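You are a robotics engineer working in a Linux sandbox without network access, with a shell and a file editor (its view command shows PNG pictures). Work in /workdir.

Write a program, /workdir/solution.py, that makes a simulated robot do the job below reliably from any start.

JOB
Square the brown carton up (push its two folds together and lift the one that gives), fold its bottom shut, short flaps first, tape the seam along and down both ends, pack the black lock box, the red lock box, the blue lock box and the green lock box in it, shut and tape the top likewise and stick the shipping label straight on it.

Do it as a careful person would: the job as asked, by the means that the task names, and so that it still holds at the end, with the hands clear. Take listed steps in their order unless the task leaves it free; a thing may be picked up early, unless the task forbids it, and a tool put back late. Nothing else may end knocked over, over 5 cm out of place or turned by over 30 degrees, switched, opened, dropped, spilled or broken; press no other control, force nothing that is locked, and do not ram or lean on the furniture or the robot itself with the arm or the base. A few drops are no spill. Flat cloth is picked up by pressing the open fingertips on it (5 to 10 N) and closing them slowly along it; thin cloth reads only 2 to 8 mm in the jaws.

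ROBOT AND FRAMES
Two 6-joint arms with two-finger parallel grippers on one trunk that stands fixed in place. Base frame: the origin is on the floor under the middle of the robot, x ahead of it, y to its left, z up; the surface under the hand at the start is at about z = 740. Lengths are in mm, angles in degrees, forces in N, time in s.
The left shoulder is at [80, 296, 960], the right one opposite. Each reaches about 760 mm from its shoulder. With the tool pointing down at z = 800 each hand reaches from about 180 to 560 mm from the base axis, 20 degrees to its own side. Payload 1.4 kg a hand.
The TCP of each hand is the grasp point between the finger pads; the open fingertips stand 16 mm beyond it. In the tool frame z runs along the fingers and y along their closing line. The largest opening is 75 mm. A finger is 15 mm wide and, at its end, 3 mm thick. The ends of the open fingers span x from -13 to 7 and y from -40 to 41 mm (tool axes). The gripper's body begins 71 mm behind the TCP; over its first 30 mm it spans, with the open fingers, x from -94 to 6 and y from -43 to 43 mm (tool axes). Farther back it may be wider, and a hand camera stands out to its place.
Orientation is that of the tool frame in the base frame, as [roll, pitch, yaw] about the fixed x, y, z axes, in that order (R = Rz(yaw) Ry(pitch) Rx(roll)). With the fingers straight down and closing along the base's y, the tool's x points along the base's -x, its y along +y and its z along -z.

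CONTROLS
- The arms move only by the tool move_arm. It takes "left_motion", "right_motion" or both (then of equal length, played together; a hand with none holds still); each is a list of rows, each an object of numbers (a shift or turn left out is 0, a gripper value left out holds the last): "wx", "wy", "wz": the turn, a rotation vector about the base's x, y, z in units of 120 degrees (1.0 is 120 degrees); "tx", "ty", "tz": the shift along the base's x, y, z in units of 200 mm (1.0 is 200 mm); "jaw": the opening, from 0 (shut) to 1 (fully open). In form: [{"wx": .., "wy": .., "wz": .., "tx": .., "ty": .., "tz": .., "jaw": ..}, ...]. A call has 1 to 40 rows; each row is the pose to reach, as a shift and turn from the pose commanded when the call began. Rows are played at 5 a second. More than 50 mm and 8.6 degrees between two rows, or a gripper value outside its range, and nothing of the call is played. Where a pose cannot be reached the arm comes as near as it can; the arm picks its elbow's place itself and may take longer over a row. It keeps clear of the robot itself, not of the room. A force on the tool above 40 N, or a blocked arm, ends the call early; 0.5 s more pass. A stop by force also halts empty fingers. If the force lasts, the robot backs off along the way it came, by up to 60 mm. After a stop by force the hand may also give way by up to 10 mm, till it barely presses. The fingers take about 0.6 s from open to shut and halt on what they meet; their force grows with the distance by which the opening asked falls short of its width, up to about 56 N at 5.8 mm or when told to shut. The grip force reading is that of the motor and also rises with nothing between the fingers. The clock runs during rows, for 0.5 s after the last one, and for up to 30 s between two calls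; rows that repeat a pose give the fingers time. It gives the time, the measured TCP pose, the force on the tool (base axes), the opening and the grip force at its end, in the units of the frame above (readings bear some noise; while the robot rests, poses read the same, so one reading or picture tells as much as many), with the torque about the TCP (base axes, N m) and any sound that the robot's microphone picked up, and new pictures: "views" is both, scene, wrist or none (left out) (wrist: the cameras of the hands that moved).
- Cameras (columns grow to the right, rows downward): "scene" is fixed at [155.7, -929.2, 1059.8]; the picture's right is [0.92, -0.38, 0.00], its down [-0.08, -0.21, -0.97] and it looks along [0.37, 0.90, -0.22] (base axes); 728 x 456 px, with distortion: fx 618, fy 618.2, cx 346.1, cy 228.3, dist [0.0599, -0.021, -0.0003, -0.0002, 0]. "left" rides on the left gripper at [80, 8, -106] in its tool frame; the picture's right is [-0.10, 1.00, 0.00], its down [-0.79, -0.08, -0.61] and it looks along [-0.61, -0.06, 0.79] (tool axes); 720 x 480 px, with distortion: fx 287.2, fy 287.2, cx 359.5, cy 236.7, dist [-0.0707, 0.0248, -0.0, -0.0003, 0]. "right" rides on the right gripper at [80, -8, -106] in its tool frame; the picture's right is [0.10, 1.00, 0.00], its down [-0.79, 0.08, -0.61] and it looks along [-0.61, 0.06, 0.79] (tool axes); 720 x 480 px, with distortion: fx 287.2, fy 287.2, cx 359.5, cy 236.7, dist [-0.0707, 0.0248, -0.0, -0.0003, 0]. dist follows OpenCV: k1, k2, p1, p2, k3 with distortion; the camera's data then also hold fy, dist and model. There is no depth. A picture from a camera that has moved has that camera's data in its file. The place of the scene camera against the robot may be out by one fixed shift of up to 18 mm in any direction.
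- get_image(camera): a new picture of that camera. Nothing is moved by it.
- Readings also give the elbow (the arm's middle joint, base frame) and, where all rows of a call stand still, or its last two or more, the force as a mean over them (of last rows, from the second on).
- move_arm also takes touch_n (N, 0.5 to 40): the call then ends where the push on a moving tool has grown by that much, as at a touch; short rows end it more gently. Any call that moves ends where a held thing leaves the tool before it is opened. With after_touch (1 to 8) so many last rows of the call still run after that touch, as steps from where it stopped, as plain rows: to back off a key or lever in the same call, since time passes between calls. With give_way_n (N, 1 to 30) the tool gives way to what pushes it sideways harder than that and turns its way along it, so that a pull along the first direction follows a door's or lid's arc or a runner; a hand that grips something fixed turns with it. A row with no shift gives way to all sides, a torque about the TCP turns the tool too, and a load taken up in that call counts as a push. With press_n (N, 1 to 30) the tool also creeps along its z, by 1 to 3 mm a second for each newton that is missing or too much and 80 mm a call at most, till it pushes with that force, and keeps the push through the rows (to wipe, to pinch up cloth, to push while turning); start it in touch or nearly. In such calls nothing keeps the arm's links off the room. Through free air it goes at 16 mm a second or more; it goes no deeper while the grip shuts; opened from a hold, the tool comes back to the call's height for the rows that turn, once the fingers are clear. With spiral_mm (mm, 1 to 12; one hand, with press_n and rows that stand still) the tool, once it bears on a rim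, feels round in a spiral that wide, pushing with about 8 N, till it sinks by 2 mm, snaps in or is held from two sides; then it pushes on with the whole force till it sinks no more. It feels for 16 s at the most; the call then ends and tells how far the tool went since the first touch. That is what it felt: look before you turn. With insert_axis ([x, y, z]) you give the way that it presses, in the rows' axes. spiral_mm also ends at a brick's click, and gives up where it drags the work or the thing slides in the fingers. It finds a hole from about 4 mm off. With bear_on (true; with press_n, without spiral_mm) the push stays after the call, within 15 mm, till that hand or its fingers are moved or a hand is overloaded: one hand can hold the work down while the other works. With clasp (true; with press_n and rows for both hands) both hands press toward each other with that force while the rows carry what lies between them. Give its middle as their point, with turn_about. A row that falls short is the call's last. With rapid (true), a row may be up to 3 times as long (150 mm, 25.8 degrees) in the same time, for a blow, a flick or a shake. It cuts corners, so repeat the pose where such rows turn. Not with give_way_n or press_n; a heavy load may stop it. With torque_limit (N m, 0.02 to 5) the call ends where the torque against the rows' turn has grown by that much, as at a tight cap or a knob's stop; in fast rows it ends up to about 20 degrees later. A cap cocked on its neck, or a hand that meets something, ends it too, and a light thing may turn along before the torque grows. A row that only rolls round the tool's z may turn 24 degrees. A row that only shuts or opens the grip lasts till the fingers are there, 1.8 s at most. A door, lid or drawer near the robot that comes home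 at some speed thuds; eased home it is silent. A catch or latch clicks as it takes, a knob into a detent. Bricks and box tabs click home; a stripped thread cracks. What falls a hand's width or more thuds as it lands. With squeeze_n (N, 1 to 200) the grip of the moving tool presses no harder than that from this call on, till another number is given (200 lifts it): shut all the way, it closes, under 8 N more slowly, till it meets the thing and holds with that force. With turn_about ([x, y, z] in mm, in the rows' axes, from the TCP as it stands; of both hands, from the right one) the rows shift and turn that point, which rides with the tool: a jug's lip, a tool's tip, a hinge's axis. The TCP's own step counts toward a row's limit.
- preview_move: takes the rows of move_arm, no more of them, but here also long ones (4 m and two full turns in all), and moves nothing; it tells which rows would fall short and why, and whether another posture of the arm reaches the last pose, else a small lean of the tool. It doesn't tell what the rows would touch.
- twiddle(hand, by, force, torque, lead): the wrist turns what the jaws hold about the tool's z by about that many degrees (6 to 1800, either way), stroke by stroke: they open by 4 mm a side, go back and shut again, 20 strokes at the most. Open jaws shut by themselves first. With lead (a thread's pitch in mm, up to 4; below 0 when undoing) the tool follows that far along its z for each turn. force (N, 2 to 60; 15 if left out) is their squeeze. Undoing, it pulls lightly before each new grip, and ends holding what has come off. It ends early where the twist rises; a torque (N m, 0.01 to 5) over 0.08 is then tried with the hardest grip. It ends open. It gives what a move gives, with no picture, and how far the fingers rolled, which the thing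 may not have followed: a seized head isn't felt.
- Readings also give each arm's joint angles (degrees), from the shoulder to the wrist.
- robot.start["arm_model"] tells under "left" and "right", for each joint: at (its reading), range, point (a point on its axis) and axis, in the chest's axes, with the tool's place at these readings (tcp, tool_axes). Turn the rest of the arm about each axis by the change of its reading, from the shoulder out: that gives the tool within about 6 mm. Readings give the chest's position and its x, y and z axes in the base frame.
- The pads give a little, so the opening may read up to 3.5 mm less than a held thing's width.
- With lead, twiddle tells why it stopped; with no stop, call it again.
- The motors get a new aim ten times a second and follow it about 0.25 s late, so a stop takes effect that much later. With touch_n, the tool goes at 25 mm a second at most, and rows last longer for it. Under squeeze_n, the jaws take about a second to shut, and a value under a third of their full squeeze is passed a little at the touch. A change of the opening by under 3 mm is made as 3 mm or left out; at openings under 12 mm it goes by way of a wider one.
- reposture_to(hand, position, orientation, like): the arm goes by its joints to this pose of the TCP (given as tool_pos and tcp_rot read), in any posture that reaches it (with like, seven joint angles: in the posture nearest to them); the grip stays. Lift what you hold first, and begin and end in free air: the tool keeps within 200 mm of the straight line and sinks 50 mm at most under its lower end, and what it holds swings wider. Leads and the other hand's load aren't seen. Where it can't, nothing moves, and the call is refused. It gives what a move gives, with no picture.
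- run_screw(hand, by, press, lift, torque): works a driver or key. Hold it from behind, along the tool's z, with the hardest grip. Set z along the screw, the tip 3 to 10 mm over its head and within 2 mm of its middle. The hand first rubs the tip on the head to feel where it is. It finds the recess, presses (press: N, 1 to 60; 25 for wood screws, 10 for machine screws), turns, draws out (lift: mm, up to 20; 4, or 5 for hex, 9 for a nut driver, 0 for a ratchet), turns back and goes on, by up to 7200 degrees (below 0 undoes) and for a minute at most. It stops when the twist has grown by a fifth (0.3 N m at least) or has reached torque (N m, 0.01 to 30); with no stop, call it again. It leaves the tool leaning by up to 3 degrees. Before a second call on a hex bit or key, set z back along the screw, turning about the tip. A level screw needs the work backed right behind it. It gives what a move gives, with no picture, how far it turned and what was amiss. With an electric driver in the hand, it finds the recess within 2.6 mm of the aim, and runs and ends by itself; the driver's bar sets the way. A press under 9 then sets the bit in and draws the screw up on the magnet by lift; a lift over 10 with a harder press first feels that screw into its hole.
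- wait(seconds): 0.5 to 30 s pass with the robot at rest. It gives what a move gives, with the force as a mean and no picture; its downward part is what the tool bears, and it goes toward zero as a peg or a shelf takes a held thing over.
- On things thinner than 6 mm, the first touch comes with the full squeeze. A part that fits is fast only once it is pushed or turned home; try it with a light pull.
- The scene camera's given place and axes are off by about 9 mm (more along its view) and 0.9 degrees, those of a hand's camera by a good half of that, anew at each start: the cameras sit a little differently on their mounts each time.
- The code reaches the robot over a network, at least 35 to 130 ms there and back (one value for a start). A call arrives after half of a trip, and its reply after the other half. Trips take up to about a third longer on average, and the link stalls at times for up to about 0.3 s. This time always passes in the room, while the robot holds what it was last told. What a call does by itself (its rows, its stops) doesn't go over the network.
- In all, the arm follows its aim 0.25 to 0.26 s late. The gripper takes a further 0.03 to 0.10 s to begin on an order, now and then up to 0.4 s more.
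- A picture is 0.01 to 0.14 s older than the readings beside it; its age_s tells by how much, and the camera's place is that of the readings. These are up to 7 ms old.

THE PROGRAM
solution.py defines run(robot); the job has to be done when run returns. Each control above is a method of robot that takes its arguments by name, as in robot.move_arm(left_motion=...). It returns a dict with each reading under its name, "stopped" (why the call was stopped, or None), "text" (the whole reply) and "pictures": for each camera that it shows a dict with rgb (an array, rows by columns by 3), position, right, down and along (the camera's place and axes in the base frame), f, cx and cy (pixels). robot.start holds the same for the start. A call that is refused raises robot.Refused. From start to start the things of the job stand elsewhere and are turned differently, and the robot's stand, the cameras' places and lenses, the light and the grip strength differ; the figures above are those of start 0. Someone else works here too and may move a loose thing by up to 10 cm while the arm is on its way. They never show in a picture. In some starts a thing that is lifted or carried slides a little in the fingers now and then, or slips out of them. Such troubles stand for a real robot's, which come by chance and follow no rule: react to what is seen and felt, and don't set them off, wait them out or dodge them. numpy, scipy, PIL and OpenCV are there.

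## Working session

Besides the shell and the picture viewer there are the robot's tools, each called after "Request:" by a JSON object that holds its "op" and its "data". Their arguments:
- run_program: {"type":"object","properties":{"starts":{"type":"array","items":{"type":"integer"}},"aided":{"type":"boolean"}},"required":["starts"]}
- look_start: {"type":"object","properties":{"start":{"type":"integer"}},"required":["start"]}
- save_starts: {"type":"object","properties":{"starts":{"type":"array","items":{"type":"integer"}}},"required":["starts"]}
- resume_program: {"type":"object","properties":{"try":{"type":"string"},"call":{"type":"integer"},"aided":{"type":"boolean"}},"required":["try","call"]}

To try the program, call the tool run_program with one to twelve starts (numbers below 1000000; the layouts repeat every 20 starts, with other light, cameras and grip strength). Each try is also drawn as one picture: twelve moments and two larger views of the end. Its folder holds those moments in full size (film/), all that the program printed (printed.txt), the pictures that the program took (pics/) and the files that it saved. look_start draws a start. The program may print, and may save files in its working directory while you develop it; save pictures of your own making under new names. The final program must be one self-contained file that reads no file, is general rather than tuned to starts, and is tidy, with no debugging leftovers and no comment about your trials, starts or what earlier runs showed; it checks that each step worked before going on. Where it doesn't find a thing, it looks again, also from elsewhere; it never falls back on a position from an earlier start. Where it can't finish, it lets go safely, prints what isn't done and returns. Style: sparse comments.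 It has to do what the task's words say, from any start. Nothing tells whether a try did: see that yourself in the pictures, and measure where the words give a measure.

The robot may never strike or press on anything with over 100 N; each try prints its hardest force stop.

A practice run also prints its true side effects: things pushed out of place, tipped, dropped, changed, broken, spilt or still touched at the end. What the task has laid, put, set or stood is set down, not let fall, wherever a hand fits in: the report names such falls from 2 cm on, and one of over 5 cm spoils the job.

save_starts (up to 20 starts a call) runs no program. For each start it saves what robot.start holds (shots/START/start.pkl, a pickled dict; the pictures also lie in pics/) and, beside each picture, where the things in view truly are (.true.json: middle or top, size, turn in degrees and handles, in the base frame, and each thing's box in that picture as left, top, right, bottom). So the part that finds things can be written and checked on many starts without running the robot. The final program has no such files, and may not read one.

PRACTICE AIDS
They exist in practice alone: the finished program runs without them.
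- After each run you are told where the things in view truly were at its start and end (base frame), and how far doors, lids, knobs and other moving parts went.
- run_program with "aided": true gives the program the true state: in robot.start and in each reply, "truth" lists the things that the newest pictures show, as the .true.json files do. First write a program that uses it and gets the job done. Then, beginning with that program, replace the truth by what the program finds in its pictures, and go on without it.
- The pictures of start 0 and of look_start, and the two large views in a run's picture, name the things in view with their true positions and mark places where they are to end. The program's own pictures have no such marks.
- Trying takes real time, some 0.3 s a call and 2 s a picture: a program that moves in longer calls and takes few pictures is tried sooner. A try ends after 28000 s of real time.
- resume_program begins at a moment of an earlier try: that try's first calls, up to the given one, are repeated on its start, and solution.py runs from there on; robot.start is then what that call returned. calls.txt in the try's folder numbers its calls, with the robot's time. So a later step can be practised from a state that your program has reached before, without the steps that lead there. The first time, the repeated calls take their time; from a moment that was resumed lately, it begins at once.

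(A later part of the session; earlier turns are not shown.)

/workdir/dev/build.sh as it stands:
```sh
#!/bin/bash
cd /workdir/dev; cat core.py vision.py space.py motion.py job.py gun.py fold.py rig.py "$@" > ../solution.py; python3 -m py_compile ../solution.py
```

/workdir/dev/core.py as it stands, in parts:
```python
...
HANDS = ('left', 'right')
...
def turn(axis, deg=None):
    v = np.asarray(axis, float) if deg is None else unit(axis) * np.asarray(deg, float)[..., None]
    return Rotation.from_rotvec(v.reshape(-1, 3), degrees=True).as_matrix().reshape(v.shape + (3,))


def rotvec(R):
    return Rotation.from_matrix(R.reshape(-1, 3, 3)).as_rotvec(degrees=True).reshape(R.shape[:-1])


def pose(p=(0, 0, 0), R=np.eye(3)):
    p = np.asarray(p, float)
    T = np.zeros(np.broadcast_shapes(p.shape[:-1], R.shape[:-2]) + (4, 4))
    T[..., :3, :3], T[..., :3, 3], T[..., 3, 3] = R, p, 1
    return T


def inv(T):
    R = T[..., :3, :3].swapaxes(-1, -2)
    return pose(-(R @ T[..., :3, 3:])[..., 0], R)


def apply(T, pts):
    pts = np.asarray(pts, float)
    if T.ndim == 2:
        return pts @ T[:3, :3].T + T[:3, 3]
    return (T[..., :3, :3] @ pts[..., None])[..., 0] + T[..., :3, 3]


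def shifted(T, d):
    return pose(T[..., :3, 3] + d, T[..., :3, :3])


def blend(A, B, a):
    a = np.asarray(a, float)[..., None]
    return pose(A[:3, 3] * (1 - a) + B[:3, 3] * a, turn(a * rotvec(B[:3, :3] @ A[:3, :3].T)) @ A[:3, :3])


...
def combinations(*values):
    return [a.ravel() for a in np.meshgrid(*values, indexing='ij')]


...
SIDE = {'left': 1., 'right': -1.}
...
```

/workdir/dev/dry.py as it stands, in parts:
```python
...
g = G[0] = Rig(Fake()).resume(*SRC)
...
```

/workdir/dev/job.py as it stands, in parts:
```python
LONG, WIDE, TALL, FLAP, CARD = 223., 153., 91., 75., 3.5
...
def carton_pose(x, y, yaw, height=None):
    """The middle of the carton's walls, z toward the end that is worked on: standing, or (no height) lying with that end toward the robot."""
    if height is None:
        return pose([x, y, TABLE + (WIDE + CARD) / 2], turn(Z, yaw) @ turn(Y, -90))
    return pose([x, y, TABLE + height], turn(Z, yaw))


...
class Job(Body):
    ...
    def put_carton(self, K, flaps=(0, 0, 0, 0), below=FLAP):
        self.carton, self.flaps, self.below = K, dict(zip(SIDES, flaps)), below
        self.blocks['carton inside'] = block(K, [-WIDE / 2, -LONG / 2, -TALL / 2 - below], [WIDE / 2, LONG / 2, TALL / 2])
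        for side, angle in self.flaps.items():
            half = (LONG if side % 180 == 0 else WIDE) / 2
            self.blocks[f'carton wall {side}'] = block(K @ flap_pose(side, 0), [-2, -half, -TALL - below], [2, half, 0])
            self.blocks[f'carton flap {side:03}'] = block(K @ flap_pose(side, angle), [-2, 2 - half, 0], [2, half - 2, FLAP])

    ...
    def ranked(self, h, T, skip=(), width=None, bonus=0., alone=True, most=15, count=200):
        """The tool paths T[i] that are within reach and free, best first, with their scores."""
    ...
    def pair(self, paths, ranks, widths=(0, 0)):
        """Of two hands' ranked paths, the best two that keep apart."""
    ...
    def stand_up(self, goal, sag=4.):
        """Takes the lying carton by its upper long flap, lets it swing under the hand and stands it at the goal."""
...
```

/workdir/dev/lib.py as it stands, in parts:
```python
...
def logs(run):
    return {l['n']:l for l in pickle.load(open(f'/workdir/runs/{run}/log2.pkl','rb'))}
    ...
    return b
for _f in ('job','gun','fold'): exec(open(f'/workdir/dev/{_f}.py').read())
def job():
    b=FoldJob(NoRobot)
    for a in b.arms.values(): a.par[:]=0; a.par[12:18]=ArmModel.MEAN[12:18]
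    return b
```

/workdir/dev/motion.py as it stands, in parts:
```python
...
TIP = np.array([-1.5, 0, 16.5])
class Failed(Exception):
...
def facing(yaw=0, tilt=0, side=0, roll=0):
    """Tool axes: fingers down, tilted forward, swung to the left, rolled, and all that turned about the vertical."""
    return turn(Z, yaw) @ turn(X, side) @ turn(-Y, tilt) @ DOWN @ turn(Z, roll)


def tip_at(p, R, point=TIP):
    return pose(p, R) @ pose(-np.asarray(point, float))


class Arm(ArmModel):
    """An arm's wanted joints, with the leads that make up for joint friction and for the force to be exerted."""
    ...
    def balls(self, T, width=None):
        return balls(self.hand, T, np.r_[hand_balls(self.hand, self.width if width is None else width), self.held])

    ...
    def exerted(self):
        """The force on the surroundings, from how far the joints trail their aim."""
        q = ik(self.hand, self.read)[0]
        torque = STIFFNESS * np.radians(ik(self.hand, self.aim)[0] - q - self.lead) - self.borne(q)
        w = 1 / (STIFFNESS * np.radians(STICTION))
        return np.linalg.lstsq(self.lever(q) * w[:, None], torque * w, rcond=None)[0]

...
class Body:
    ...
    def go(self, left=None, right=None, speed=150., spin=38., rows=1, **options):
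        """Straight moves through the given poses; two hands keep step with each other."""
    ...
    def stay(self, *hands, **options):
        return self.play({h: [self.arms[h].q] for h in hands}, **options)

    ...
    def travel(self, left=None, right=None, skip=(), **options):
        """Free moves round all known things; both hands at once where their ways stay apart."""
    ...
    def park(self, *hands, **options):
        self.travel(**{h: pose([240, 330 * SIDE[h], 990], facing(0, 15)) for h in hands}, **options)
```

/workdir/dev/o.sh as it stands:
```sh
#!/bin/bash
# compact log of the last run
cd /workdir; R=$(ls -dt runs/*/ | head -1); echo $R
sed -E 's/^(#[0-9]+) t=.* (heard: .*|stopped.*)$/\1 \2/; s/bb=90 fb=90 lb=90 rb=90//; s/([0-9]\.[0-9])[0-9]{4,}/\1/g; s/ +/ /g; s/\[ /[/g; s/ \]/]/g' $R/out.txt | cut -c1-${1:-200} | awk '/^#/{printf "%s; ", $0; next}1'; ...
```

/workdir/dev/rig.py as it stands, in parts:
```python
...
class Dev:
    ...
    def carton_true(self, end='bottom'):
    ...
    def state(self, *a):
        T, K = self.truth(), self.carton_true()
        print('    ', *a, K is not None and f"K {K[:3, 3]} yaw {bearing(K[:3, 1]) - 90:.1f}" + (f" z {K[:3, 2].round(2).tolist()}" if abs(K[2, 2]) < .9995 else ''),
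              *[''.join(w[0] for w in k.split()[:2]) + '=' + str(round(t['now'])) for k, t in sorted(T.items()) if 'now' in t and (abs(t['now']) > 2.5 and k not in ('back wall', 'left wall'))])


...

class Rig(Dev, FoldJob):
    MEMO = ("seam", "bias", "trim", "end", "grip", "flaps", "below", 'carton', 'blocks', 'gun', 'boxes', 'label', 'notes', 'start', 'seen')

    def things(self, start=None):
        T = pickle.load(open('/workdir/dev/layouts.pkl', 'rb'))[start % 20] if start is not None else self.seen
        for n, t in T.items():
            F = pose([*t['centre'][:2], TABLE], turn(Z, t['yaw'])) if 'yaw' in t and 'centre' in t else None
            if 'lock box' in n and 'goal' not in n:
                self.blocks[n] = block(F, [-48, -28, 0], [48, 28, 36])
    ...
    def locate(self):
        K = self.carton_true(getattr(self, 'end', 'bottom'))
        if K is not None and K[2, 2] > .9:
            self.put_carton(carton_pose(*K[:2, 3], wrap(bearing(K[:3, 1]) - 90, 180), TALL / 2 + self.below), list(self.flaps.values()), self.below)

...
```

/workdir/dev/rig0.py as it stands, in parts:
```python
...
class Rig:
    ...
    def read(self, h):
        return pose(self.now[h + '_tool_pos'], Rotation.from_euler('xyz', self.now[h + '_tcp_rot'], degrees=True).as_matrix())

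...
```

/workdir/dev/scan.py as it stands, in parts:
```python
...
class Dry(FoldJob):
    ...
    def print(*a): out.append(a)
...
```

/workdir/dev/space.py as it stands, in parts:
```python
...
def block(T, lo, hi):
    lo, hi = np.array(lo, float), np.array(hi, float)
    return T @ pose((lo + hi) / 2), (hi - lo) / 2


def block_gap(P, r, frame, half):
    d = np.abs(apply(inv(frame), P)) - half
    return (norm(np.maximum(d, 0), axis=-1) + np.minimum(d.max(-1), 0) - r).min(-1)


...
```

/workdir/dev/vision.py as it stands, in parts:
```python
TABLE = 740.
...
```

View /workdir/start0/pics/000_scene.png

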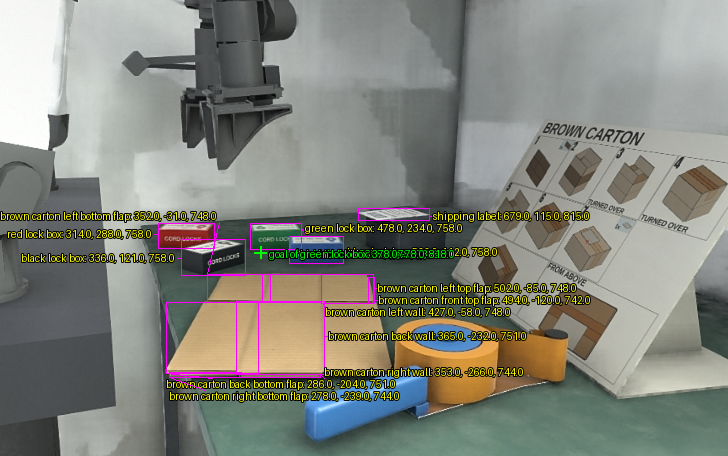

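```bash
cd /workdir; cat dev/job_clasp_old.py; grep -l clasp dev/e*.py; for r in 029 030 031 032; do echo == $r; ls runs/${r}_*/ | head -20 | tr '\n' ' '; head -c 1500 runs/${r}_*/out.txt; done
```

```text
    def clasp_hold(self, h, path, spot):
        """How two fingertips best bear on an end wall all along the carton's path."""
        lean, pitch = combinations([-70, -60, 47, 55, 65], np.arange(0, 360, 5.))
        s = SIDE[h]
        R = turn(Y, pitch) @ turn(-s * X, np.abs(lean)) @ axes(-Z, x=-s * Y) @ turn(Z, 180 * (lean < 0))
        holds = tip_at(spot + s * Y * LONG / 2, R, np.where(lean[:, None] > 0, [6.5, 0, 16.5], [-6, 0, 16.5]))
        i, score = self.best(h, path @ holds[:, None], 'carton', 36)
        print(h, lean[i], pitch[i], score)
        return holds[i], score

    def carry(self, goal, spot=(0, 0, 0), top=FLAP, bottom=FLAP):
        """Lifts the carton between the fingertips of both hands and sets it down in a new pose."""
        self.put_carton(self.carton, top, bottom)
        frame, half = self.blocks['carton']
        corners = apply(inv(self.carton) @ frame, np.transpose(combinations(*[[-1, 1]] * 3)) * half)
        path = blend(self.carton, goal, np.linspace(0, 1, 13))
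        path = shifted(path, (TABLE + 12 - apply(path[:, None], corners)[..., 2].min(1))[:, None] * Z)
        path = np.r_[[self.carton], path, [goal]]
        holds = {}
        for h in HANDS:
            holds[h], score = self.clasp_hold(h, path, np.array(spot))
            if score < 0:
                raise Failed('no hold to carry the carton by')
            self.arms[h].point = np.array([-6, 0, 16.5])
        at = lambda K, out=0.: {h: K @ shifted(holds[h], out * SIDE[h] * Y) for h in HANDS}
        inward = lambda K, force: {h: -force * SIDE[h] * K[:3, 1] for h in HANDS}
        self.travel(**at(path[0], 25), jaw={h: 36 for h in HANDS})
        self.go(**at(path[0], 0), speed=25)
        self.go(**at(path[0], -1), speed=1, push=inward(path[0], 4), hold=2)
        self.go(**at(path[1:-1], -1), speed=80, spin=22, push=inward(goal, 4))
        self.go(**at(shifted(goal, -2 * Z), -1), speed=20, hold=2)
        self.go(**at(goal, 1), speed=2, push=inward(goal, 0))
        self.go(**at(goal, 25), speed=60)
        self.put_carton(goal, top, bottom)
dev/e11.py
== 029
calls.txt film film.png log2.pkl out.txt printed.txt shots.pkl solution.py resumed 24 81.9
(-60, 200, 0) (60, 260, 0) [(40, 18), (35, 17)]
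   [454.0, 16.0, 894.0] 90.2 [380.0, -192.0, 893.0] [457.6  17.3 835.2] [ 379.4 -199.7  829. ] [-1.6 -4.9 -0.4] [ 1.   4.4 -0. ]
   up [453.0, 17.0, 910.0] 85.6 [379.0, -190.0, 893.0] [456.6  17.9 852.1] [ 378.2 -198.3  849.6] [-2.2 -4.2 -0. ] [1.2 3.6 0.3]
(-60, 200, 0) (47, 260, 0) [(40, 18), (57, 16)]
   [455.0, 14.0, 894.0] 90.3 [381.0, -193.0, 893.0] [458.5  16.4 836.5] [ 379.2 -202.2  830.2] [-2.  -4.2 -0.3] [ 1.8  5.4 -0.4]
   up [455.0, 16.0, 908.0] 86.3 [381.0, -191.0, 894.0] [457.9  17.8 852.2] [ 380.7 -201.3  854.1] [-2.1 -4.2  0.8] [1.1 4.3 0.3]
== 030
calls.txt film film.png log2.pkl out.txt pics printed.txt shots.pkl solution.py resumed 40 132.2
(-60, 220, 0) (-70, 260, 0) [(42, 24), (35, 5)]
FAILED the right hand cannot reach [ 496. -168.  837.]
== 031
c029_scene.png c033_scene.png calls.txt film film.png log2.pkl out.txt pics printed.txt shots.pkl solution.py resumed 24 81.9
     K [418.7 -88.6 818.8] yaw -18.7 z [-0.95, 0.32, -0.0] bb=0 bt=0 bw=89 fb=0 lb=0 lt=0 lw=91 rb=0 rt=0 rw=91
stand {'left': (np.int64(184), np.float64(-85.0736977418054)), 'right': (np.int64(239), np.float64(14.54485597451503))} right 0 30 -90 -20 [-61.3]
#27 t=90.1 (11) | l [317.8  49.8 799.9] err [19.9 33.  -1.1] F [-8.6 -2.8  7.5] w 0.0 | r [314.  -49.3 900.6] err [-25.6   2.   10.1] F [30.8  3.3 -9.4] w 35.5 right hand out of reach, approached as far as the arm can: row 4 (row 4: the arm would meet the other arm; short by 8.0 mm and 0.0 degrees)
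     K [418.8 -34.  813.5] yaw -36.5 z [-0.8, 0.59, -0.0] bb=0 bt=0 bw=69 fb=0 ft=0 lb=0 lt=0 lw=111 rb=0 rt=0 rw=111
#29 t=93.8 (17) right hand out of reach, approached as far as the arm can: row 1 (row 1: the arm would meet the other arm; short by 24.0 mm and 2.0 degrees)
     K [418.8 -34.  813.5] yaw -36.5 z [-0.8, 0.59, -0.0] bb=0 bt=0 bw=69 fb=0 ft=0 lb=0 lt=0 lw=111 rb=0 rt=0 rw=111
#30 t=94.6 (19) right hand out of reach, approached as far as the arm can: row 1 (row 1: the arm would meet the other arm; short by 6.0 mm and 4.0 degrees)
     K [418.8 -34.  813.5] yaw -36.5 z [-0.8, 0.59, -0.0] bb=0 bt=0 bw=69 fb=0 ft=0 lb=0 lt=0 lw=111 rb=0 rt=0 rw=111
#31 t=95.4 (21) right hand out of reach, approached as far as the arm can: row 1 (row 1: the arm would meet the other arm; short by 8.0 mm and 5.0 degrees)
     K [418.8 -34.  813.5] yaw -36.5 z [-0.8, 0.59, -0.0] bb=0 bt=0 bw=69 fb=0 ft=0 lb=0 lt=0 lw=111 r== 032
c029_scene.png c033_scene.png calls.txt film film.png log2.pkl out.txt pics printed.txt shots.pkl solution.py resumed 24 81.9
     K [418.7 -88.6 818.8] yaw -18.7 z [-0.95, 0.32, -0.0] bb=0 bt=0 bw=89 fb=0 lb=0 lt=0 lw=91 rb=0 rt=0 rw=91
stand {'left': (np.int64(184), np.float64(-85.0736977418054)), 'right': (np.int64(239), np.float64(14.54485597451503))} right 0 30 -90 -20 [-61.3]
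     K [419.2 -86.6 818.8] yaw -19.1 z [-0.95, 0.33, -0.0] bb=-15 bt=0 bw=88 fb=0 ft=0 lb=0 lt=0 lw=92 rb=0 rt=0 rw=92
     K [371.2 -98.2 911.5] yaw -82.5 z [0.08, -0.48, 0.87] bb=-4 bt=0 bw=95 fb=0 lb=0 lt=0 lw=85 rb=0 rt=0 rw=85
     K [370.6 -97.8 898.4] yaw -82.5 z [0.08, -0.49, 0.87] bb=-4 bt=0 bw=95 fb=0 lb=0 lt=0 lw=85 rb=0 rt=0 rw=85
     K [369.6 -92.9 868.7] yaw -82.3 z [0.02, -0.11, 0.99] bb=3 bt=3 bw=95 fb=0 lb=0 lt=0 lw=85 rb=0 rt=0 rw=85
     K [369.5 -91.1 861.3] yaw -82.7 z [0.0, -0.0, 1.0] bb=-1 bt=2 bw=95 fb=0 ft=1 lb=0 lt=0 lw=85 rb=0 rt=0 rw=85
```

```bash
cd /workdir; cat > /tmp/a.py <<'E'
exec(open('/workdir/dev/lib.py').read())
L=logs('055_start0'); print(max(L))
l=L[136]
for t in l['reply'].get('truth',[]): print(t)
print(l['memo'].keys()); print(l['memo']['carton']); print(l['memo']['blocks'].keys())
for n,t in l['memo']['seen'].items():
    if 'carton' not in n: print(t)
E
python3 /tmp/a.py | cut -c1-330
```

```text
136
{'name': 'brown carton', 'centre': [500.0, -88.0, 861.0], 'size': [220.0, 91.0, 4.0], 'yaw': 132.0, 'tilt': 90, 'foot_top_z': [816.0, 907.0]}
{'name': 'black lock box', 'centre': [336.0, 121.0, 758.0], 'size': [95.0, 56.0, 36.0], 'yaw': -149.0, 'tilt': 0, 'foot_top_z': [740.0, 776.0]}
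{'name': 'brown carton inside', 'top': [443.0, -139.0, 901.0], 'size': [208.0, 138.0], 'yaw': 132.0}
{'name': 'red lock box', 'centre': [314.0, 288.0, 758.0], 'size': [95.0, 56.0, 36.0], 'yaw': 158.0, 'tilt': 0, 'foot_top_z': [740.0, 776.0]}
{'name': 'blue lock box', 'centre': [522.0, 112.0, 758.0], 'size': [95.0, 56.0, 36.0], 'yaw': 165.0, 'tilt': 0, 'foot_top_z': [740.0, 776.0]}
{'name': 'green lock box', 'centre': [478.0, 234.0, 758.0], 'size': [95.0, 56.0, 36.0], 'yaw': -9.0, 'tilt': 0, 'foot_top_z': [740.0, 776.0]}
{'name': 'shipping label', 'centre': [679.0, 115.0, 815.0], 'size': [76.0, 114.0, 0.0], 'yaw': -83.0, 'tilt': 0, 'foot_top_z': [814.0, 816.0]}
{'name': 'brown carton back bottom flap', 'centre': [412.0, -161.0, 907.0], 'handles': [[410.0, -115.0, 907.0]], 'moves': 'turns', 'axis': [-0.67, 0.74, 0.0], 'pivot': [383.0, -187.0, 907.0], 'now': 90.2, 'shut_open': [90.0, 0.0]}
{'name': 'brown carton right wall', 'centre': [367.0, -54.0, 861.0], 'moves': 'turns', 'axis': [0.0, 0.0, 1.0], 'pivot': [426.0, -7.0, 861.0], 'now': 88.3, 'shut_open': [90.0, 0.0]}
{'name': 'brown carton right bottom flap', 'centre': [392.0, -83.0, 903.0], 'handles': [[429.0, -90.0, 903.0]], 'moves': 'turns', 'axis': [0.76, 0.64, 0.0], 'pivot': [367.0, -54.0, 903.0], 'now': 89.9, 'shut_open': [90.0, 0.0]}
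{'name': 'brown carton left bottom flap', 'centre': [492.0, -192.0, 903.0], 'handles': [[454.0, -184.0, 903.0]], 'moves': 'turns', 'axis': [-0.76, -0.64, 0.0], 'pivot': [516.0, -221.0, 903.0], 'now': 89.9, 'shut_open': [90.0, 0.0]}
{'name': 'brown carton front bottom flap', 'centre': [472.0, -113.0, 907.0], 'handles': [[474.0, -160.0, 907.0]], 'moves': 'turns', 'axis': [0.67, -0.74, 0.0], 'pivot': [500.0, -88.0, 907.0], 'now': 90.2, 'shut_open': [90.0, 0.0]}
{'name': 'brown carton back wall', 'centre': [383.0, -187.0, 861.0], 'moves': 'turns', 'axis': [0.0, 0.0, 1.0], 'pivot': [311.0, -104.0, 861.0], 'now': 91.7, 'shut_open': [90.0, 0.0]}
{'name': 'brown carton right top flap', 'centre': [367.0, -54.0, 782.0], 'handles': [[367.0, -54.0, 752.0]], 'moves': 'turns', 'axis': [-0.76, -0.64, 0.0], 'pivot': [367.0, -54.0, 820.0], 'now': -0.0, 'shut_open': [90.0, 0.0]}
{'name': 'brown carton left wall', 'centre': [516.0, -221.0, 861.0], 'moves': 'turns', 'axis': [0.0, 0.0, 1.0], 'pivot': [458.0, -268.0, 861.0], 'now': 88.3, 'shut_open': [90.0, 0.0]}
{'name': 'brown carton back top flap', 'centre': [384.0, -186.0, 778.0], 'handles': [[384.0, -186.0, 748.0]], 'moves': 'turns', 'axis': [0.67, -0.74, 0.0], 'pivot': [383.0, -187.0, 816.0], 'now': 1.2, 'shut_open': [90.0, 0.0]}
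dict_keys(['blocks', 'seen', 'gun', 'carton', 'flaps', 'below', 'grip', 'seam', 'bias', 'trim'])
[[   0.8   -0.6    0.   430.4]
 [   0.6    0.8    0.  -140. ]
 [   0.     0.     1.   860.5]
 [   0.     0.     0.     1. ]]
dict_keys(['table', 'platform', 'trunk', 'left foot', 'right foot', 'black lock box', 'red lock box', 'blue lock box', 'green lock box', 'feeder', 'carton inside', 'carton wall 0', 'carton flap 000', 'carton wall 90', 'carton flap 090', 'carton wall 180', 'carton flap 180', 'carton wall 270', 'carton flap 270', 'gun roll', 'gun 
{'name': 'black lock box', 'centre': [336.0, 121.0, 758.0], 'size': [95.0, 56.0, 36.0], 'yaw': -149.0, 'tilt': 0, 'foot_top_z': [740.0, 776.0]}
{'name': 'red lock box', 'centre': [314.0, 288.0, 758.0], 'size': [95.0, 56.0, 36.0], 'yaw': 158.0, 'tilt': 0, 'foot_top_z': [740.0, 776.0]}
{'name': 'blue lock box', 'centre': [522.0, 112.0, 758.0], 'size': [95.0, 56.0, 36.0], 'yaw': 165.0, 'tilt': 0, 'foot_top_z': [740.0, 776.0]}
{'name': 'green lock box', 'centre': [478.0, 234.0, 758.0], 'size': [95.0, 56.0, 36.0], 'yaw': -9.0, 'tilt': 0, 'foot_top_z': [740.0, 776.0]}
{'name': 'shipping label', 'centre': [679.0, 115.0, 815.0], 'size': [76.0, 114.0, 0.0], 'yaw': -83.0, 'tilt': 0, 'foot_top_z': [814.0, 816.0]}
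{'name': 'blue tape gun', 'centre': [397.0, -482.0, 769.0], 'size': [307.0, 125.0, 58.0], 'yaw': 60.0, 'tilt': 0, 'foot_top_z': [740.0, 798.0], 'handles': [[364.0, -572.0, 769.0]]}
```

```bash
cd /workdir; cat > dev/pack.py <<'E'


TIP_CORNERS = np.array([[x, y, 16.] for x in (-7, 6.5) for y in (-3, 3)])


class PackJob(FoldJob):
    def lay_down(self, goal, force=6., pivot=np.array([-55., 0, -20])):
        """Lifts the standing carton between two fingertips, so that it swings over, and lays it down with its open end near."""
        K = self.carton
        first, last = K @ pose(pivot), goal @ pose([-pivot[0], 0, -pivot[2]], turn(Y, 90))
        path = blend(first, last, [0, .3, .6, .85, 1])
        path[1:-1, 2, 3] = TABLE + np.array([140, 172, 160])
        azimuth, tilt, roll = combinations(np.arange(-60, 61, 15), np.arange(30, 66, 7), np.arange(0, 360, 15))
        self.blocks['swing'] = block(path[2], [-175, 3 - LONG / 2, -175], [160, LONG / 2 - 3, 110])
        ways, ranks, points = {}, {}, {}
        for h, s in SIDE.items():
            R = facing(azimuth - 90 * s, tilt, 0, roll)
            depth = np.sort(s * R[:, 1] @ TIP_CORNERS.T, 1)
            points[h] = TIP_CORNERS[np.argmin(s * R[:, 1] @ TIP_CORNERS.T, 1)]
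            holds = tip_at(s * LONG / 2 * Y + 0 * points[h], R, points[h])
            ways[h] = path[[0, 0, 1, 2, 3, 4, 4]] @ shifted(holds[:, None], s * np.array([25, 0, 0, 0, 0, 0, 25])[:, None] * Y)
            free = block_gap(*self.arms[h].balls(ways[h][:, 0] @ pose(-0 * Z), 0), *block(K, [-230, -LONG / 2, -125], [160, LONG / 2, 180])) > 21
            bonus = 6 * np.minimum(depth[:, 1] - depth[:, 0], 1.5) - np.abs(azimuth) / 20 - 100 * ~free
            ranks[h] = [r for r in self.ranked(h, ways[h], ('carton', 'swing'), 0, bonus, count=40) if free[r[1]]]
        del self.blocks['swing']
        score, *chosen = self.pair(ways, ranks)
        if chosen[0] is None:
            raise Failed('no hold to turn the carton over by')
        print('lay', score, [(azimuth[i], tilt[i], roll[i]) for i in chosen], [r[0] for r in ranks.values()])
        at = lambda k: {h: ways[h][i, k] for h, i in zip(HANDS, chosen)}
        inward = lambda F, n: {h: -n * s * F[:3, 1] for h, s in SIDE.items()}
        self.travel(**at(0), jaw={h: 0 for h in HANDS})
        for h, i in zip(HANDS, chosen):
            self.arms[h].point = points[h][i]
        self.go(**at(1), speed=25)
        self.go(**at(1), rows=5, push=inward(first, force), hold=1)
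        self.state(self.count, self.left.exerted(), self.right.exerted())
        for k in (2, 3):
            self.go(**at(k), speed=40, push=inward(path[k - 1], force), hold=1)
            self.state(self.count, self.left.exerted(), self.right.exerted())
        for k in range(3):
            self.stay(*HANDS)
            self.state(self.count, self.left.exerted(), self.right.exerted())
        self.go(**at([4, 5]), speed=30, push=inward(last, force), hold=1)
        self.state(self.count, self.left.exerted(), self.right.exerted())
        self.go(**at(5), rows=4, push=inward(last, 0))
        self.go(**at(6), speed=50)
        self.state()
        self.left.point = self.right.point = TIP
        self.put_carton(goal, (0, 0, 0, 0), 4)
E
sed -i 's/fold.py rig.py/fold.py pack.py rig.py/' dev/build.sh; sed -i "s/class Rig(Dev, FoldJob)/class Rig(Dev, PackJob)/" dev/rig.py; sed -i "s/('job','gun','fold')/('job','gun','fold','pack')/; s/b=FoldJob/b=PackJob/" dev/lib.py
cat > dev/e31.py <<'E'


SRC = ('055_start0', None)


def main(g):
    g.quiet = True
    g.park(*HANDS)
    g.locate()
    g.lay_down(carton_pose(455, -115, 39))
    g.end = 'top'
    g.park(*HANDS)
    K = g.carton_true('top')
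    if abs(K[2, 2]) < .2:
        K = K if K[2, 0] > 0 else K @ pose(R=turn(Z, 180))
        g.put_carton(K, (0, 0, 0, 0), 4)
    g.stand_up(carton_pose(425, -135, 39, TALL / 2 + 4))
E
dev/build.sh e31.py; python3 dev/dry.py 136
```

```text
resumed 136 313.2
lay 65.50473880217365 [(0, 65, 45), (-45, 44, 195)] [(24.0, 699), (21.504738802173648, 205)]
stand {'left': (173, 15.0), 'right': (11, 8.504668041963896)} left 0 -45 90 -20 [-0.]
     K [ 441.3 -137.4  861.1] yaw -138.7 bb=90 fb=90 lb=90 rb=90 rw=88
     K [ 441.3 -137.4  861.1] yaw -138.7 bb=90 fb=90 lb=90 rb=90 rw=88
```

Request:
{"op": "resume_program", "data": {"try": "055_start0", "call": 136, "aided": true}}

```text
start 0: the program ran to its end; ended at 361 s after 21 calls; force stops 0; side effects: none; picture: runs/056_start0/film.png
truly, at the start (base frame, mm): brown carton middle [415.0, -91.0, 742.0], turned -110.0 degrees; black lock box middle [336.0, 121.0, 758.0], turned -149.0 degrees; brown carton inside top [378.0, -78.0, 818.0], turned -110.0 degrees; red lock box middle [314.0, 288.0, 758.0], turned 158.0 degrees; blue lock box middle [522.0, 112.0, 758.0], turned 165.0 degrees; green lock box middle [478.0, 234.0, 758.0], turned -9.0 degrees; shipping label middle [679.0, 115.0, 815.0], turned -83.0 degrees; brown carton front bottom flap middle [336.0, -63.0, 742.0], turned to 0.0 degrees (shut 90.0, open 0.0); brown carton left bottom flap middle [352.0, -31.0, 748.0], turned to 0.0 degrees (shut 90.0, open 0.0); brown carton back bottom flap middle [286.0, -204.0, 751.0], turned to 0.0 degrees (shut 90.0, open 0.0); brown carton left wall middle [427.0, -58.0, 748.0], turned to 2.0 degrees (shut 90.0, open 0.0); brown carton back wall middle [365.0, -232.0, 751.0], turned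 to 178.0 degrees (shut 90.0, open 0.0); brown carton right bottom flap middle [278.0, -239.0, 744.0], turned to -0.0 degrees (shut 90.0, open 0.0); brown carton right wall middle [353.0, -266.0, 744.0], turned to 2.0 degrees (shut 90.0, open 0.0); brown carton left top flap middle [502.0, -85.0, 748.0], turned to 0.0 degrees (shut 90.0, open 0.0); brown carton front top flap middle [494.0, -120.0, 742.0], turned to 0.0 degrees (shut 90.0, open 0.0)
truly, at the end (base frame, mm): brown carton middle [434.0, -94.0, 787.0], turned 154.0 degrees; black lock box middle [336.0, 121.0, 758.0], turned -149.0 degrees; red lock box middle [314.0, 288.0, 758.0], turned 158.0 degrees; green lock box middle [478.0, 234.0, 758.0], turned -9.0 degrees; shipping label middle [679.0, 115.0, 815.0], turned -83.0 degrees; brown carton front top flap middle [434.0, -94.0, 871.0], turned to -0.0 degrees (shut 90.0, open 0.0); brown carton left top flap middle [566.0, -73.0, 867.0], turned to -0.1 degrees (shut 90.0, open 0.0); brown carton back top flap middle [497.0, 45.0, 871.0], turned to 1.0 degrees (shut 90.0, open 0.0); brown carton right top flap middle [365.0, 25.0, 867.0], turned to 0.0 degrees (shut 90.0, open 0.0); brown carton left wall middle [566.0, -73.0, 787.0], turned to 88.3 degrees (shut 90.0, open 0.0); brown carton back wall middle [497.0, 46.0, 787.0], turned to 91.7 degrees (shut 90.0, open 0.0); brown carton front bottom flap middle [450.0, -60.0, 742.0], turned to 90.2 degrees (shut 90.0, open 0.0); brown carton right wall middle [365.0, 25.0, 787.0], turned to 88.3 degrees (shut 90.0, open 0.0); brown carton back bottom flap middle [480.0, 12.0, 742.0], turned to 90.2 degrees (shut 90.0, open 0.0); brown carton right bottom flap middle [400.0, 9.0, 746.0], turned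 to 89.9 degrees (shut 90.0, open 0.0); blue tape gun middle [397.0, -482.0, 769.0], turned 60.0 degrees
truly, parts that move: brown carton front bottom flap turns from 90 (shut) to 0 (open) degrees: 0 at the start, 0 to 90.3 on the way, 90.2 at the end; brown carton left bottom flap turns from 90 (shut) to 0 (open) degrees: 0 at the start, 0 to 89.9 on the way, 89.9 at the end; brown carton back bottom flap turns from 90 (shut) to 0 (open) degrees: 0 at the start, 0 to 90.3 on the way, 90.2 at the end; brown carton left wall turns from 90 (shut) to 0 (open) degrees: 2 at the start, 2 to 88.3 on the way, 88.3 at the end; brown carton back wall turns from 90 (shut) to 0 (open) degrees: 178 at the start, 91.7 to 178 on the way, 91.7 at the end; brown carton right bottom flap turns from 90 (shut) to 0 (open) degrees: -0 at the start, -0 to 90 on the way, 89.9 at the end; brown carton right wall turns from 90 (shut) to 0 (open) degrees: 2 at the start, 2 to 88.3 on the way, 88.3 at the end; brown carton left top flap turns from 90 (shut) to 0 (open) degrees: 0 at the start, -0.1 to 0 on the way, -0.1 at the end
```

```bash
cd /workdir; dev/o.sh 220
```

```text
runs/056_start0/
resumed 136 313.2
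lay 65.4 [(0, 65, 45), (-45, 44, 195)] [(24.0, 699), (21.4, 205)]
 140 [3.6 -4.4 0.4] [-4.4 3.9 0.8] K [440.2 -134.8 861.6] yaw -138.9 rw=88
 141 [4.2 -4.9 -0.9] [-3.9 3.9 1.1] K [454.8 -119.7 878.6] yaw -138.1 z [0.21, 0.19, 0.96] rw=88
 142 [1.3 -1.7 1.] [-2. -0.5 1.8] K [415.4 -140.7 818.8] yaw -142.4 z [0.79, 0.61, 0.0] rw=88
 143 [1.3 -1.7 0.7] [-0.7 -0.7 1.3] K [415.5 -140.6 818.6] yaw -142.5 z [0.79, 0.61, 0.0] rw=88
 144 [1.3 -1.6 0.8] [-0.7 -0.7 1.3] K [415.5 -140.6 818.6] yaw -142.5 z [0.79, 0.61, 0.0] rw=88
 145 [1.5 -1.9 0.5] [-0.7 -0.8 1.3] K [415.5 -140.6 818.6] yaw -142.5 z [0.79, 0.61, 0.0] rw=88
 146 [1.5 -1.6 -1.2] [-0.6 -0. -5.6] K [415.8 -140.4 818.6] yaw -142.5 z [0.79, 0.61, 0.0] rw=88
 K [408.5 -131. 832.5] yaw -142.5 z [0.79, 0.61, 0.0] rw=88
stand {'left': (173, 15.0), 'right': (11, 8.5)} left 0 -45 90 -20 [-0.]
 K [471. -16.5 787.3] yaw -112.4 rw=88
 K [471. -16.5 787.3] yaw -112.4 rw=88
 K [471. -16.5 787.3] yaw -112.4 rw=88
 K [471. -16.5 787.3] yaw -112.4 rw=88
 K [465.5 -24. 787.3] yaw -115.4 rw=88
```

View /workdir/runs/056_start0/film.png

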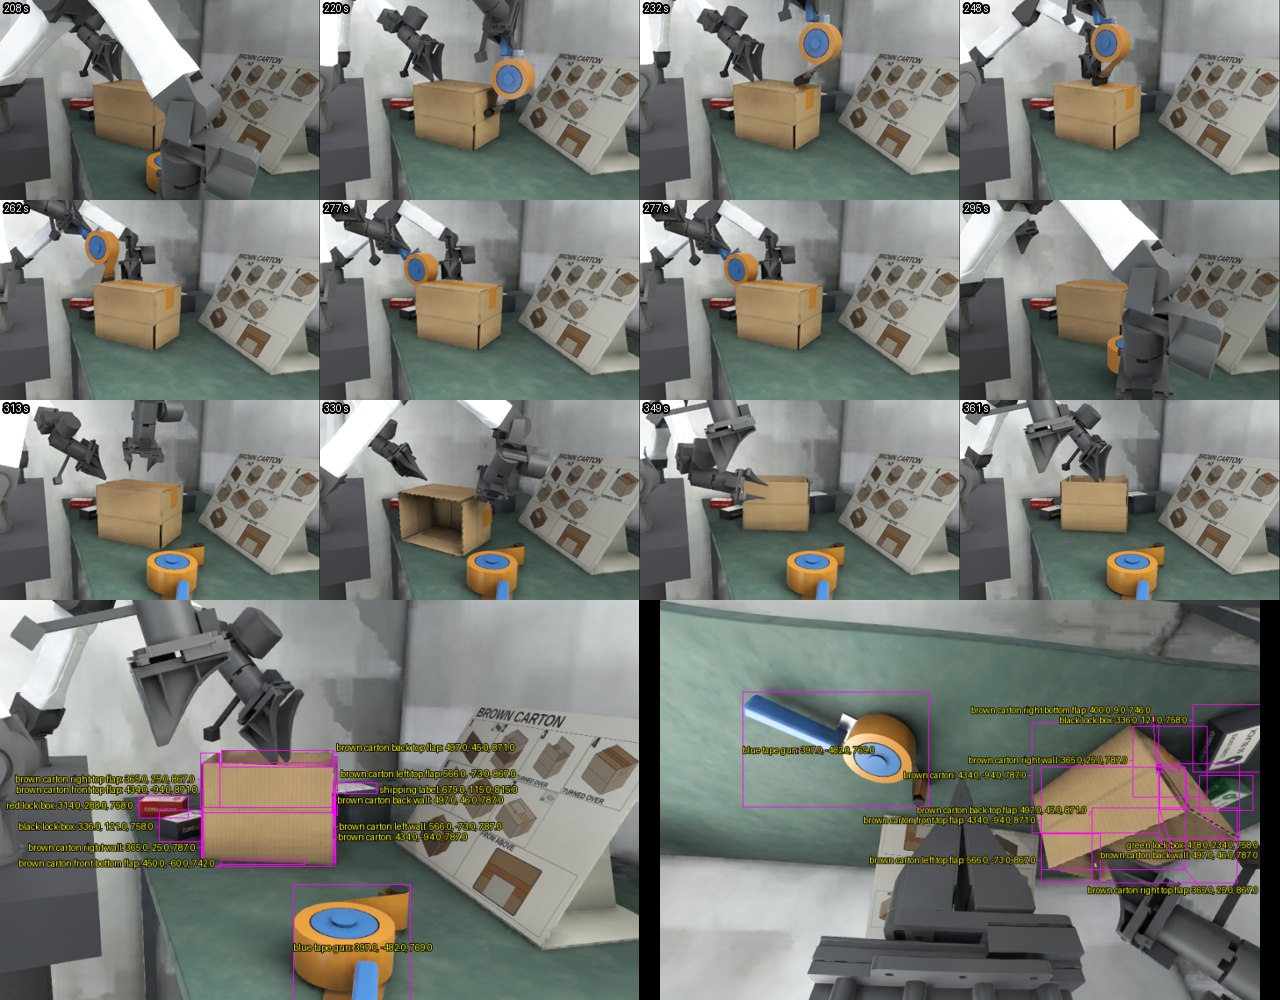

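```bash
cd /workdir; cat > /tmp/a.py <<'E'
exec(open('/workdir/dev/lib.py').read())
exec(open('/workdir/dev/rig.py').read().split("class Rig")[0].split("class Dev")[0].split('\n')[2])
L=logs('056_start0')
S=L[139]['memo']['carton']
print(S[:3,3])
for n in range(138,149):
    l=L[n]; out=[]
    for h in HANDS:
        a=Arm.__new__(Arm); a.__dict__.update(l['arms'][h])
        out+=[h[0],apply(inv(S),a.tip),'goal',apply(inv(S)@a.goal,a.point),'F',a.exerted()@S[:3,:3]]
    print(n,l['reply']['time'],*out,l['reply'].get('heard'))
E
python3 /tmp/a.py | cut -c1-330; cat runs/056_start0/calls.txt | tail -22 | cut -c1-150
```

```text
[ 441.5 -137.5  860.5]
138 322.2 l [-55.6 139.5 -27.3] goal [-53.2 138.6 -25.7] F [ 0.3 -3.7 -1.6] r [ -59.9 -142.5  -25.3] goal [ -58.5 -141.2  -26.3] F [ 0.6  0.2 -0.1] None
139 324.0 l [-55.5 111.  -18.4] goal [-55.  111.5 -20. ] F [ 0.1 -0.6 -0.3] r [ -56.5 -111.4  -24.3] goal [ -55.  -111.5  -20. ] F [0.  0.3 0.3] None
140 325.7 l [-53.7 111.9 -21.2] goal [-55.  111.5 -20. ] F [-0.2 -5.7  0.4] r [ -55.5 -109.3  -23.3] goal [ -55.  -111.5  -20. ] F [-0.7  5.8  0.8] None
141 327.7 l [-35.5 113.5  18.6] goal [-35.7 114.2  19.5] F [-0.1 -6.4 -0.9] r [ -38.9 -107.5   12. ] goal [ -38.3 -108.8   19.5] F [-0.3  5.5  1.1] None
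142 329.5 l [-17.7 110.4  57.5] goal [-16.3 116.8  51.5] F [-0.2 -2.1  1. ] r [-19.4 -87.3  51. ] goal [ -21.6 -106.2   51.5] F [-1.8  0.9  1.8] None
143 330.2 l [-18.1 109.1  59.8] goal [-16.3 116.8  51.5] F [-0.1 -2.2  0.7] r [-21.1 -83.1  52.1] goal [ -21.6 -106.2   51.5] F [-1.  -0.1  1.3] None
144 331.0 l [-18.1 108.9  60. ] goal [-16.3 116.8  51.5] F [-0.1 -2.1  0.8] r [-21.2 -83.1  52.1] goal [ -21.6 -106.2   51.5] F [-1.  -0.1  1.3] None
145 331.7 l [-18.  108.9  60.2] goal [-16.3 116.8  51.5] F [-0.2 -2.4  0.5] r [-21.1 -83.   52.1] goal [ -21.6 -106.2   51.5] F [-1.1 -0.1  1.3] None
146 334.3 l [  5.4 101.6  44.9] goal [  9.4 120.2  12.7] F [ 0.  -2.2 -1.2] r [  8.4 -74.5  47.1] goal [   0.6 -102.6   12.7] F [-0.5  0.4 -5.6] None
147 335.8 l [  4.7 102.5  46.1] goal [  9.4 120.2  12.7] F [ 0.6  1.7 -3.5] r [ 13.4 -90.7  46.7] goal [   0.6 -102.6   12.7] F [-2.3 -1.7 -6. ] None
148 336.9 l [  6.5 127.9  45.8] goal [ 10.4 145.2  12.7] F [ 0.5  0.7 -3.6] r [   2.7 -126.5   17.7] goal [  -0.4 -127.6   12.7] F [-1.3  0.1 -0.1] None
136 313.2 s move_arm
137 316.6 s move_arm
138 322.2 s move_arm
139 324.0 s move_arm
140 325.7 s move_arm
141 327.7 s move_arm
142 329.5 s move_arm
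143 330.2 s move_arm
144 331.0 s move_arm
145 331.7 s move_arm
146 334.3 s move_arm
147 335.8 s move_arm
148 336.9 s move_arm
149 341.8 s move_arm
150 347.5 s move_arm
151 349.0 s move_arm
152 352.0 s move_arm
153 356.2 s move_arm
154 357.3 s move_arm
155 358.7 s move_arm
156 360.2 s move_arm
157 361.4 s move_arm
```

```bash
cd /workdir; cat > dev/e32.py <<'E'


SRC = ('056_start0', None)


def main(g):
    g.quiet = True
    S = g.carton
    base = {h: g.arms[h].goal for h in HANDS}
    def show(*a):
        K = g.carton_true()
        K = K if K[:3, 1] @ S[:3, 1] > 0 else K @ pose(R=turn(Z, 180))
        print(g.count, *a, rotvec(S[:3, :3].T @ K[:3, :3]), *[apply(inv(K), g.arms[h].tip) for h in HANDS], *[g.arms[h].exerted() @ S[:3, :3] for h in HANDS], apply(inv(S), K[:3, 3]))
    show()
    for x, z in ((10, 20), (20, 40), (25, 50), (30, 56), (33, 61), (36, 65), (38, 69), (38, 72), (38, 72), (38, 72), (38, 72)):
        g.go(**{h: shifted(base[h], S[:3, :3] @ [x, 0, z]) for h in HANDS}, speed=30)
        show(x, z)
E
dev/build.sh e32.py
```

```text
(no output)
```

Request:
{"op": "resume_program", "data": {"try": "056_start0", "call": 140, "aided": true}}

```text
start 0: the program ran to its end; ended at 336 s after 11 calls; force stops 0; side effects: none; picture: runs/057_start0/film.png
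truly, at the start (base frame, mm): brown carton middle [415.0, -91.0, 742.0], turned -110.0 degrees; black lock box middle [336.0, 121.0, 758.0], turned -149.0 degrees; brown carton inside top [378.0, -78.0, 818.0], turned -110.0 degrees; red lock box middle [314.0, 288.0, 758.0], turned 158.0 degrees; blue lock box middle [522.0, 112.0, 758.0], turned 165.0 degrees; green lock box middle [478.0, 234.0, 758.0], turned -9.0 degrees; shipping label middle [679.0, 115.0, 815.0], turned -83.0 degrees; brown carton front bottom flap middle [336.0, -63.0, 742.0], turned to 0.0 degrees (shut 90.0, open 0.0); brown carton left bottom flap middle [352.0, -31.0, 748.0], turned to 0.0 degrees (shut 90.0, open 0.0); brown carton back bottom flap middle [286.0, -204.0, 751.0], turned to 0.0 degrees (shut 90.0, open 0.0); brown carton left wall middle [427.0, -58.0, 748.0], turned to 2.0 degrees (shut 90.0, open 0.0); brown carton back wall middle [365.0, -232.0, 751.0], turned to 178.0 degrees (shut 90.0, open 0.0); brown carton right bottom flap middle [278.0, -239.0, 744.0], turned to -0.0 degrees (shut 90.0, open 0.0); brown carton right wall middle [353.0, -266.0, 744.0], turned to 2.0 degrees (shut 90.0, open 0.0); brown carton left top flap middle [502.0, -85.0, 748.0], turned to 0.0 degrees (shut 90.0, open 0.0); brown carton front top flap middle [494.0, -120.0, 742.0], turned to 0.0 degrees (shut 90.0, open 0.0)
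truly, at the end (base frame, mm): brown carton middle [417.0, -149.0, 742.0], turned 129.0 degrees; black lock box middle [336.0, 121.0, 758.0], turned -149.0 degrees; brown carton inside top [447.0, -124.0, 818.0], turned 129.0 degrees; red lock box middle [314.0, 288.0, 758.0], turned 158.0 degrees; blue lock box middle [522.0, 112.0, 758.0], turned 165.0 degrees; green lock box middle [478.0, 234.0, 758.0], turned -9.0 degrees; shipping label middle [679.0, 115.0, 815.0], turned -83.0 degrees; brown carton left wall middle [486.0, -234.0, 819.0], turned to 88.3 degrees (shut 90.0, open 0.0); brown carton right wall middle [344.0, -61.0, 819.0], turned to 88.3 degrees (shut 90.0, open 0.0); brown carton left bottom flap middle [494.0, -178.0, 818.0], turned to 89.9 degrees (shut 90.0, open 0.0); brown carton back wall middle [414.0, -146.0, 895.0], turned to 91.7 degrees (shut 90.0, open 0.0); brown carton right bottom flap middle [401.0, -64.0, 820.0], turned to 89.9 degrees (shut 90.0, open 0.0); brown carton left top flap middle [424.0, -285.0, 819.0], turned to 0.0 degrees (shut 90.0, open 0.0); brown carton right top flap middle [283.0, -112.0, 818.0], turned to -0.0 degrees (shut 90.0, open 0.0); brown carton back bottom flap middle [449.0, -117.0, 857.0], turned to 90.2 degrees (shut 90.0, open 0.0); brown carton back top flap middle [349.0, -199.0, 895.0], turned to 1.2 degrees (shut 90.0, open 0.0)
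truly, parts that move: brown carton front bottom flap turns from 90 (shut) to 0 (open) degrees: 0 at the start, 0 to 90.2 on the way, 90.2 at the end; brown carton left bottom flap turns from 90 (shut) to 0 (open) degrees: 0 at the start, 0 to 89.9 on the way, 89.9 at the end; brown carton back bottom flap turns from 90 (shut) to 0 (open) degrees: 0 at the start, 0 to 90.2 on the way, 90.2 at the end; brown carton left wall turns from 90 (shut) to 0 (open) degrees: 2 at the start, 2 to 88.3 on the way, 88.3 at the end; brown carton back wall turns from 90 (shut) to 0 (open) degrees: 178 at the start, 91.7 to 178 on the way, 91.7 at the end; brown carton right bottom flap turns from 90 (shut) to 0 (open) degrees: -0 at the start, -0 to 89.9 on the way, 89.9 at the end; brown carton right wall turns from 90 (shut) to 0 (open) degrees: 2 at the start, 2 to 88.3 on the way, 88.3 at the end; brown carton left top flap turns from 90 (shut) to 0 (open) degrees: 0 at the start, 0 to 0 on the way, 0 at the end
```

```bash
cd /workdir; dev/o.sh 220
```

```text
runs/057_start0/
resumed 140 325.7
140 [-0. 0.2 -0.1] [-54.5 108.8 -22.5] [-56.3 -112.6 -24.6] [-0.2 -5.7 0.4] [-0.6 5.9 0.7] [0.8 3.1 1.]
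141 10 20 [-0.2 8.1 2.2] [-51.5 108.8 -18.2] [-57.6 -111.8 -23.8] [0.1 -7. -0.8] [-0.6 5.5 1.] [11.5 3.4 10.6]
142 20 40 [-0.3 19.2 1.] [-55.7 109.1 -20.1] [-57.9 -110.9 -23.5] [-0.1 -5.4 0.] [-1. 4.8 1.3] [26.7 3.4 19.5]
143 25 50 [-0.4 23.9 1.5] [-55. 109.3 -15.6] [-58.8 -110.5 -23.5] [0. -5.5 0.] [-0.5 5.2 1.2] [29.6 3.4 21.8]
144 30 56 [-0.6 27.7 1.6] [-55.5 109.5 -15.] [-59.3 -109.9 -23.8] [-0. -5. 0.3] [-0.6 5.2 1.4] [34.3 3.3 23.]
145 33 61 [-0.6 31.4 1.8] [-56.9 109.4 -13.2] [-60.1 -109.8 -23.6] [0.1 -5.2 0.5] [-0.1 5.2 1.2] [36.3 3.1 23.5]
146 36 65 [-0.7 33.4 1.7] [-56.6 109.7 -12.6] [-60.3 -109.6 -23.7] [-0.1 -4.9 0.3] [-0.8 5.5 1.6] [39. 3.3 23.4]
147 38 69 [-0.7 38.1 1.2] [-59. 109.8 -13.1] [-60.1 -109.5 -24.] [0. -5.5 -0.4] [-0.3 5.4 1.4] [40.2 2.5 22.8]
148 38 72 [-1.1 59.3 1.2] [-62.9 109.5 -16.7] [-61.4 -109.4 -25.3] [0. -5.8 -0.7] [0.2 5. 0.7] [32.4 1.9 8.3]
149 38 72 [1.1 90. -1.9] [-103.5 95.3 5.3] [-93. -101.7 14.9] [0. -4.5 -0.7] [-1.7 0.7 1.7] [-26.5 9.8 -41.9]
150 38 72 [1.1 90. -1.9] [-103.7 95.1 5.3] [-93.4 -100.8 13.6] [-0. -4.4 -0.6] [-0.9 0.4 1.3] [-26.5 9.8 -41.9]
151 38 72 [1.1 90. -1.9] [-103.9 95. 5.3] [-93.5 -100.8 13.6] [-0. -4. -0.5] [-0.9 0.4 1.2] [-26.5 9.8 -41.9]
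```

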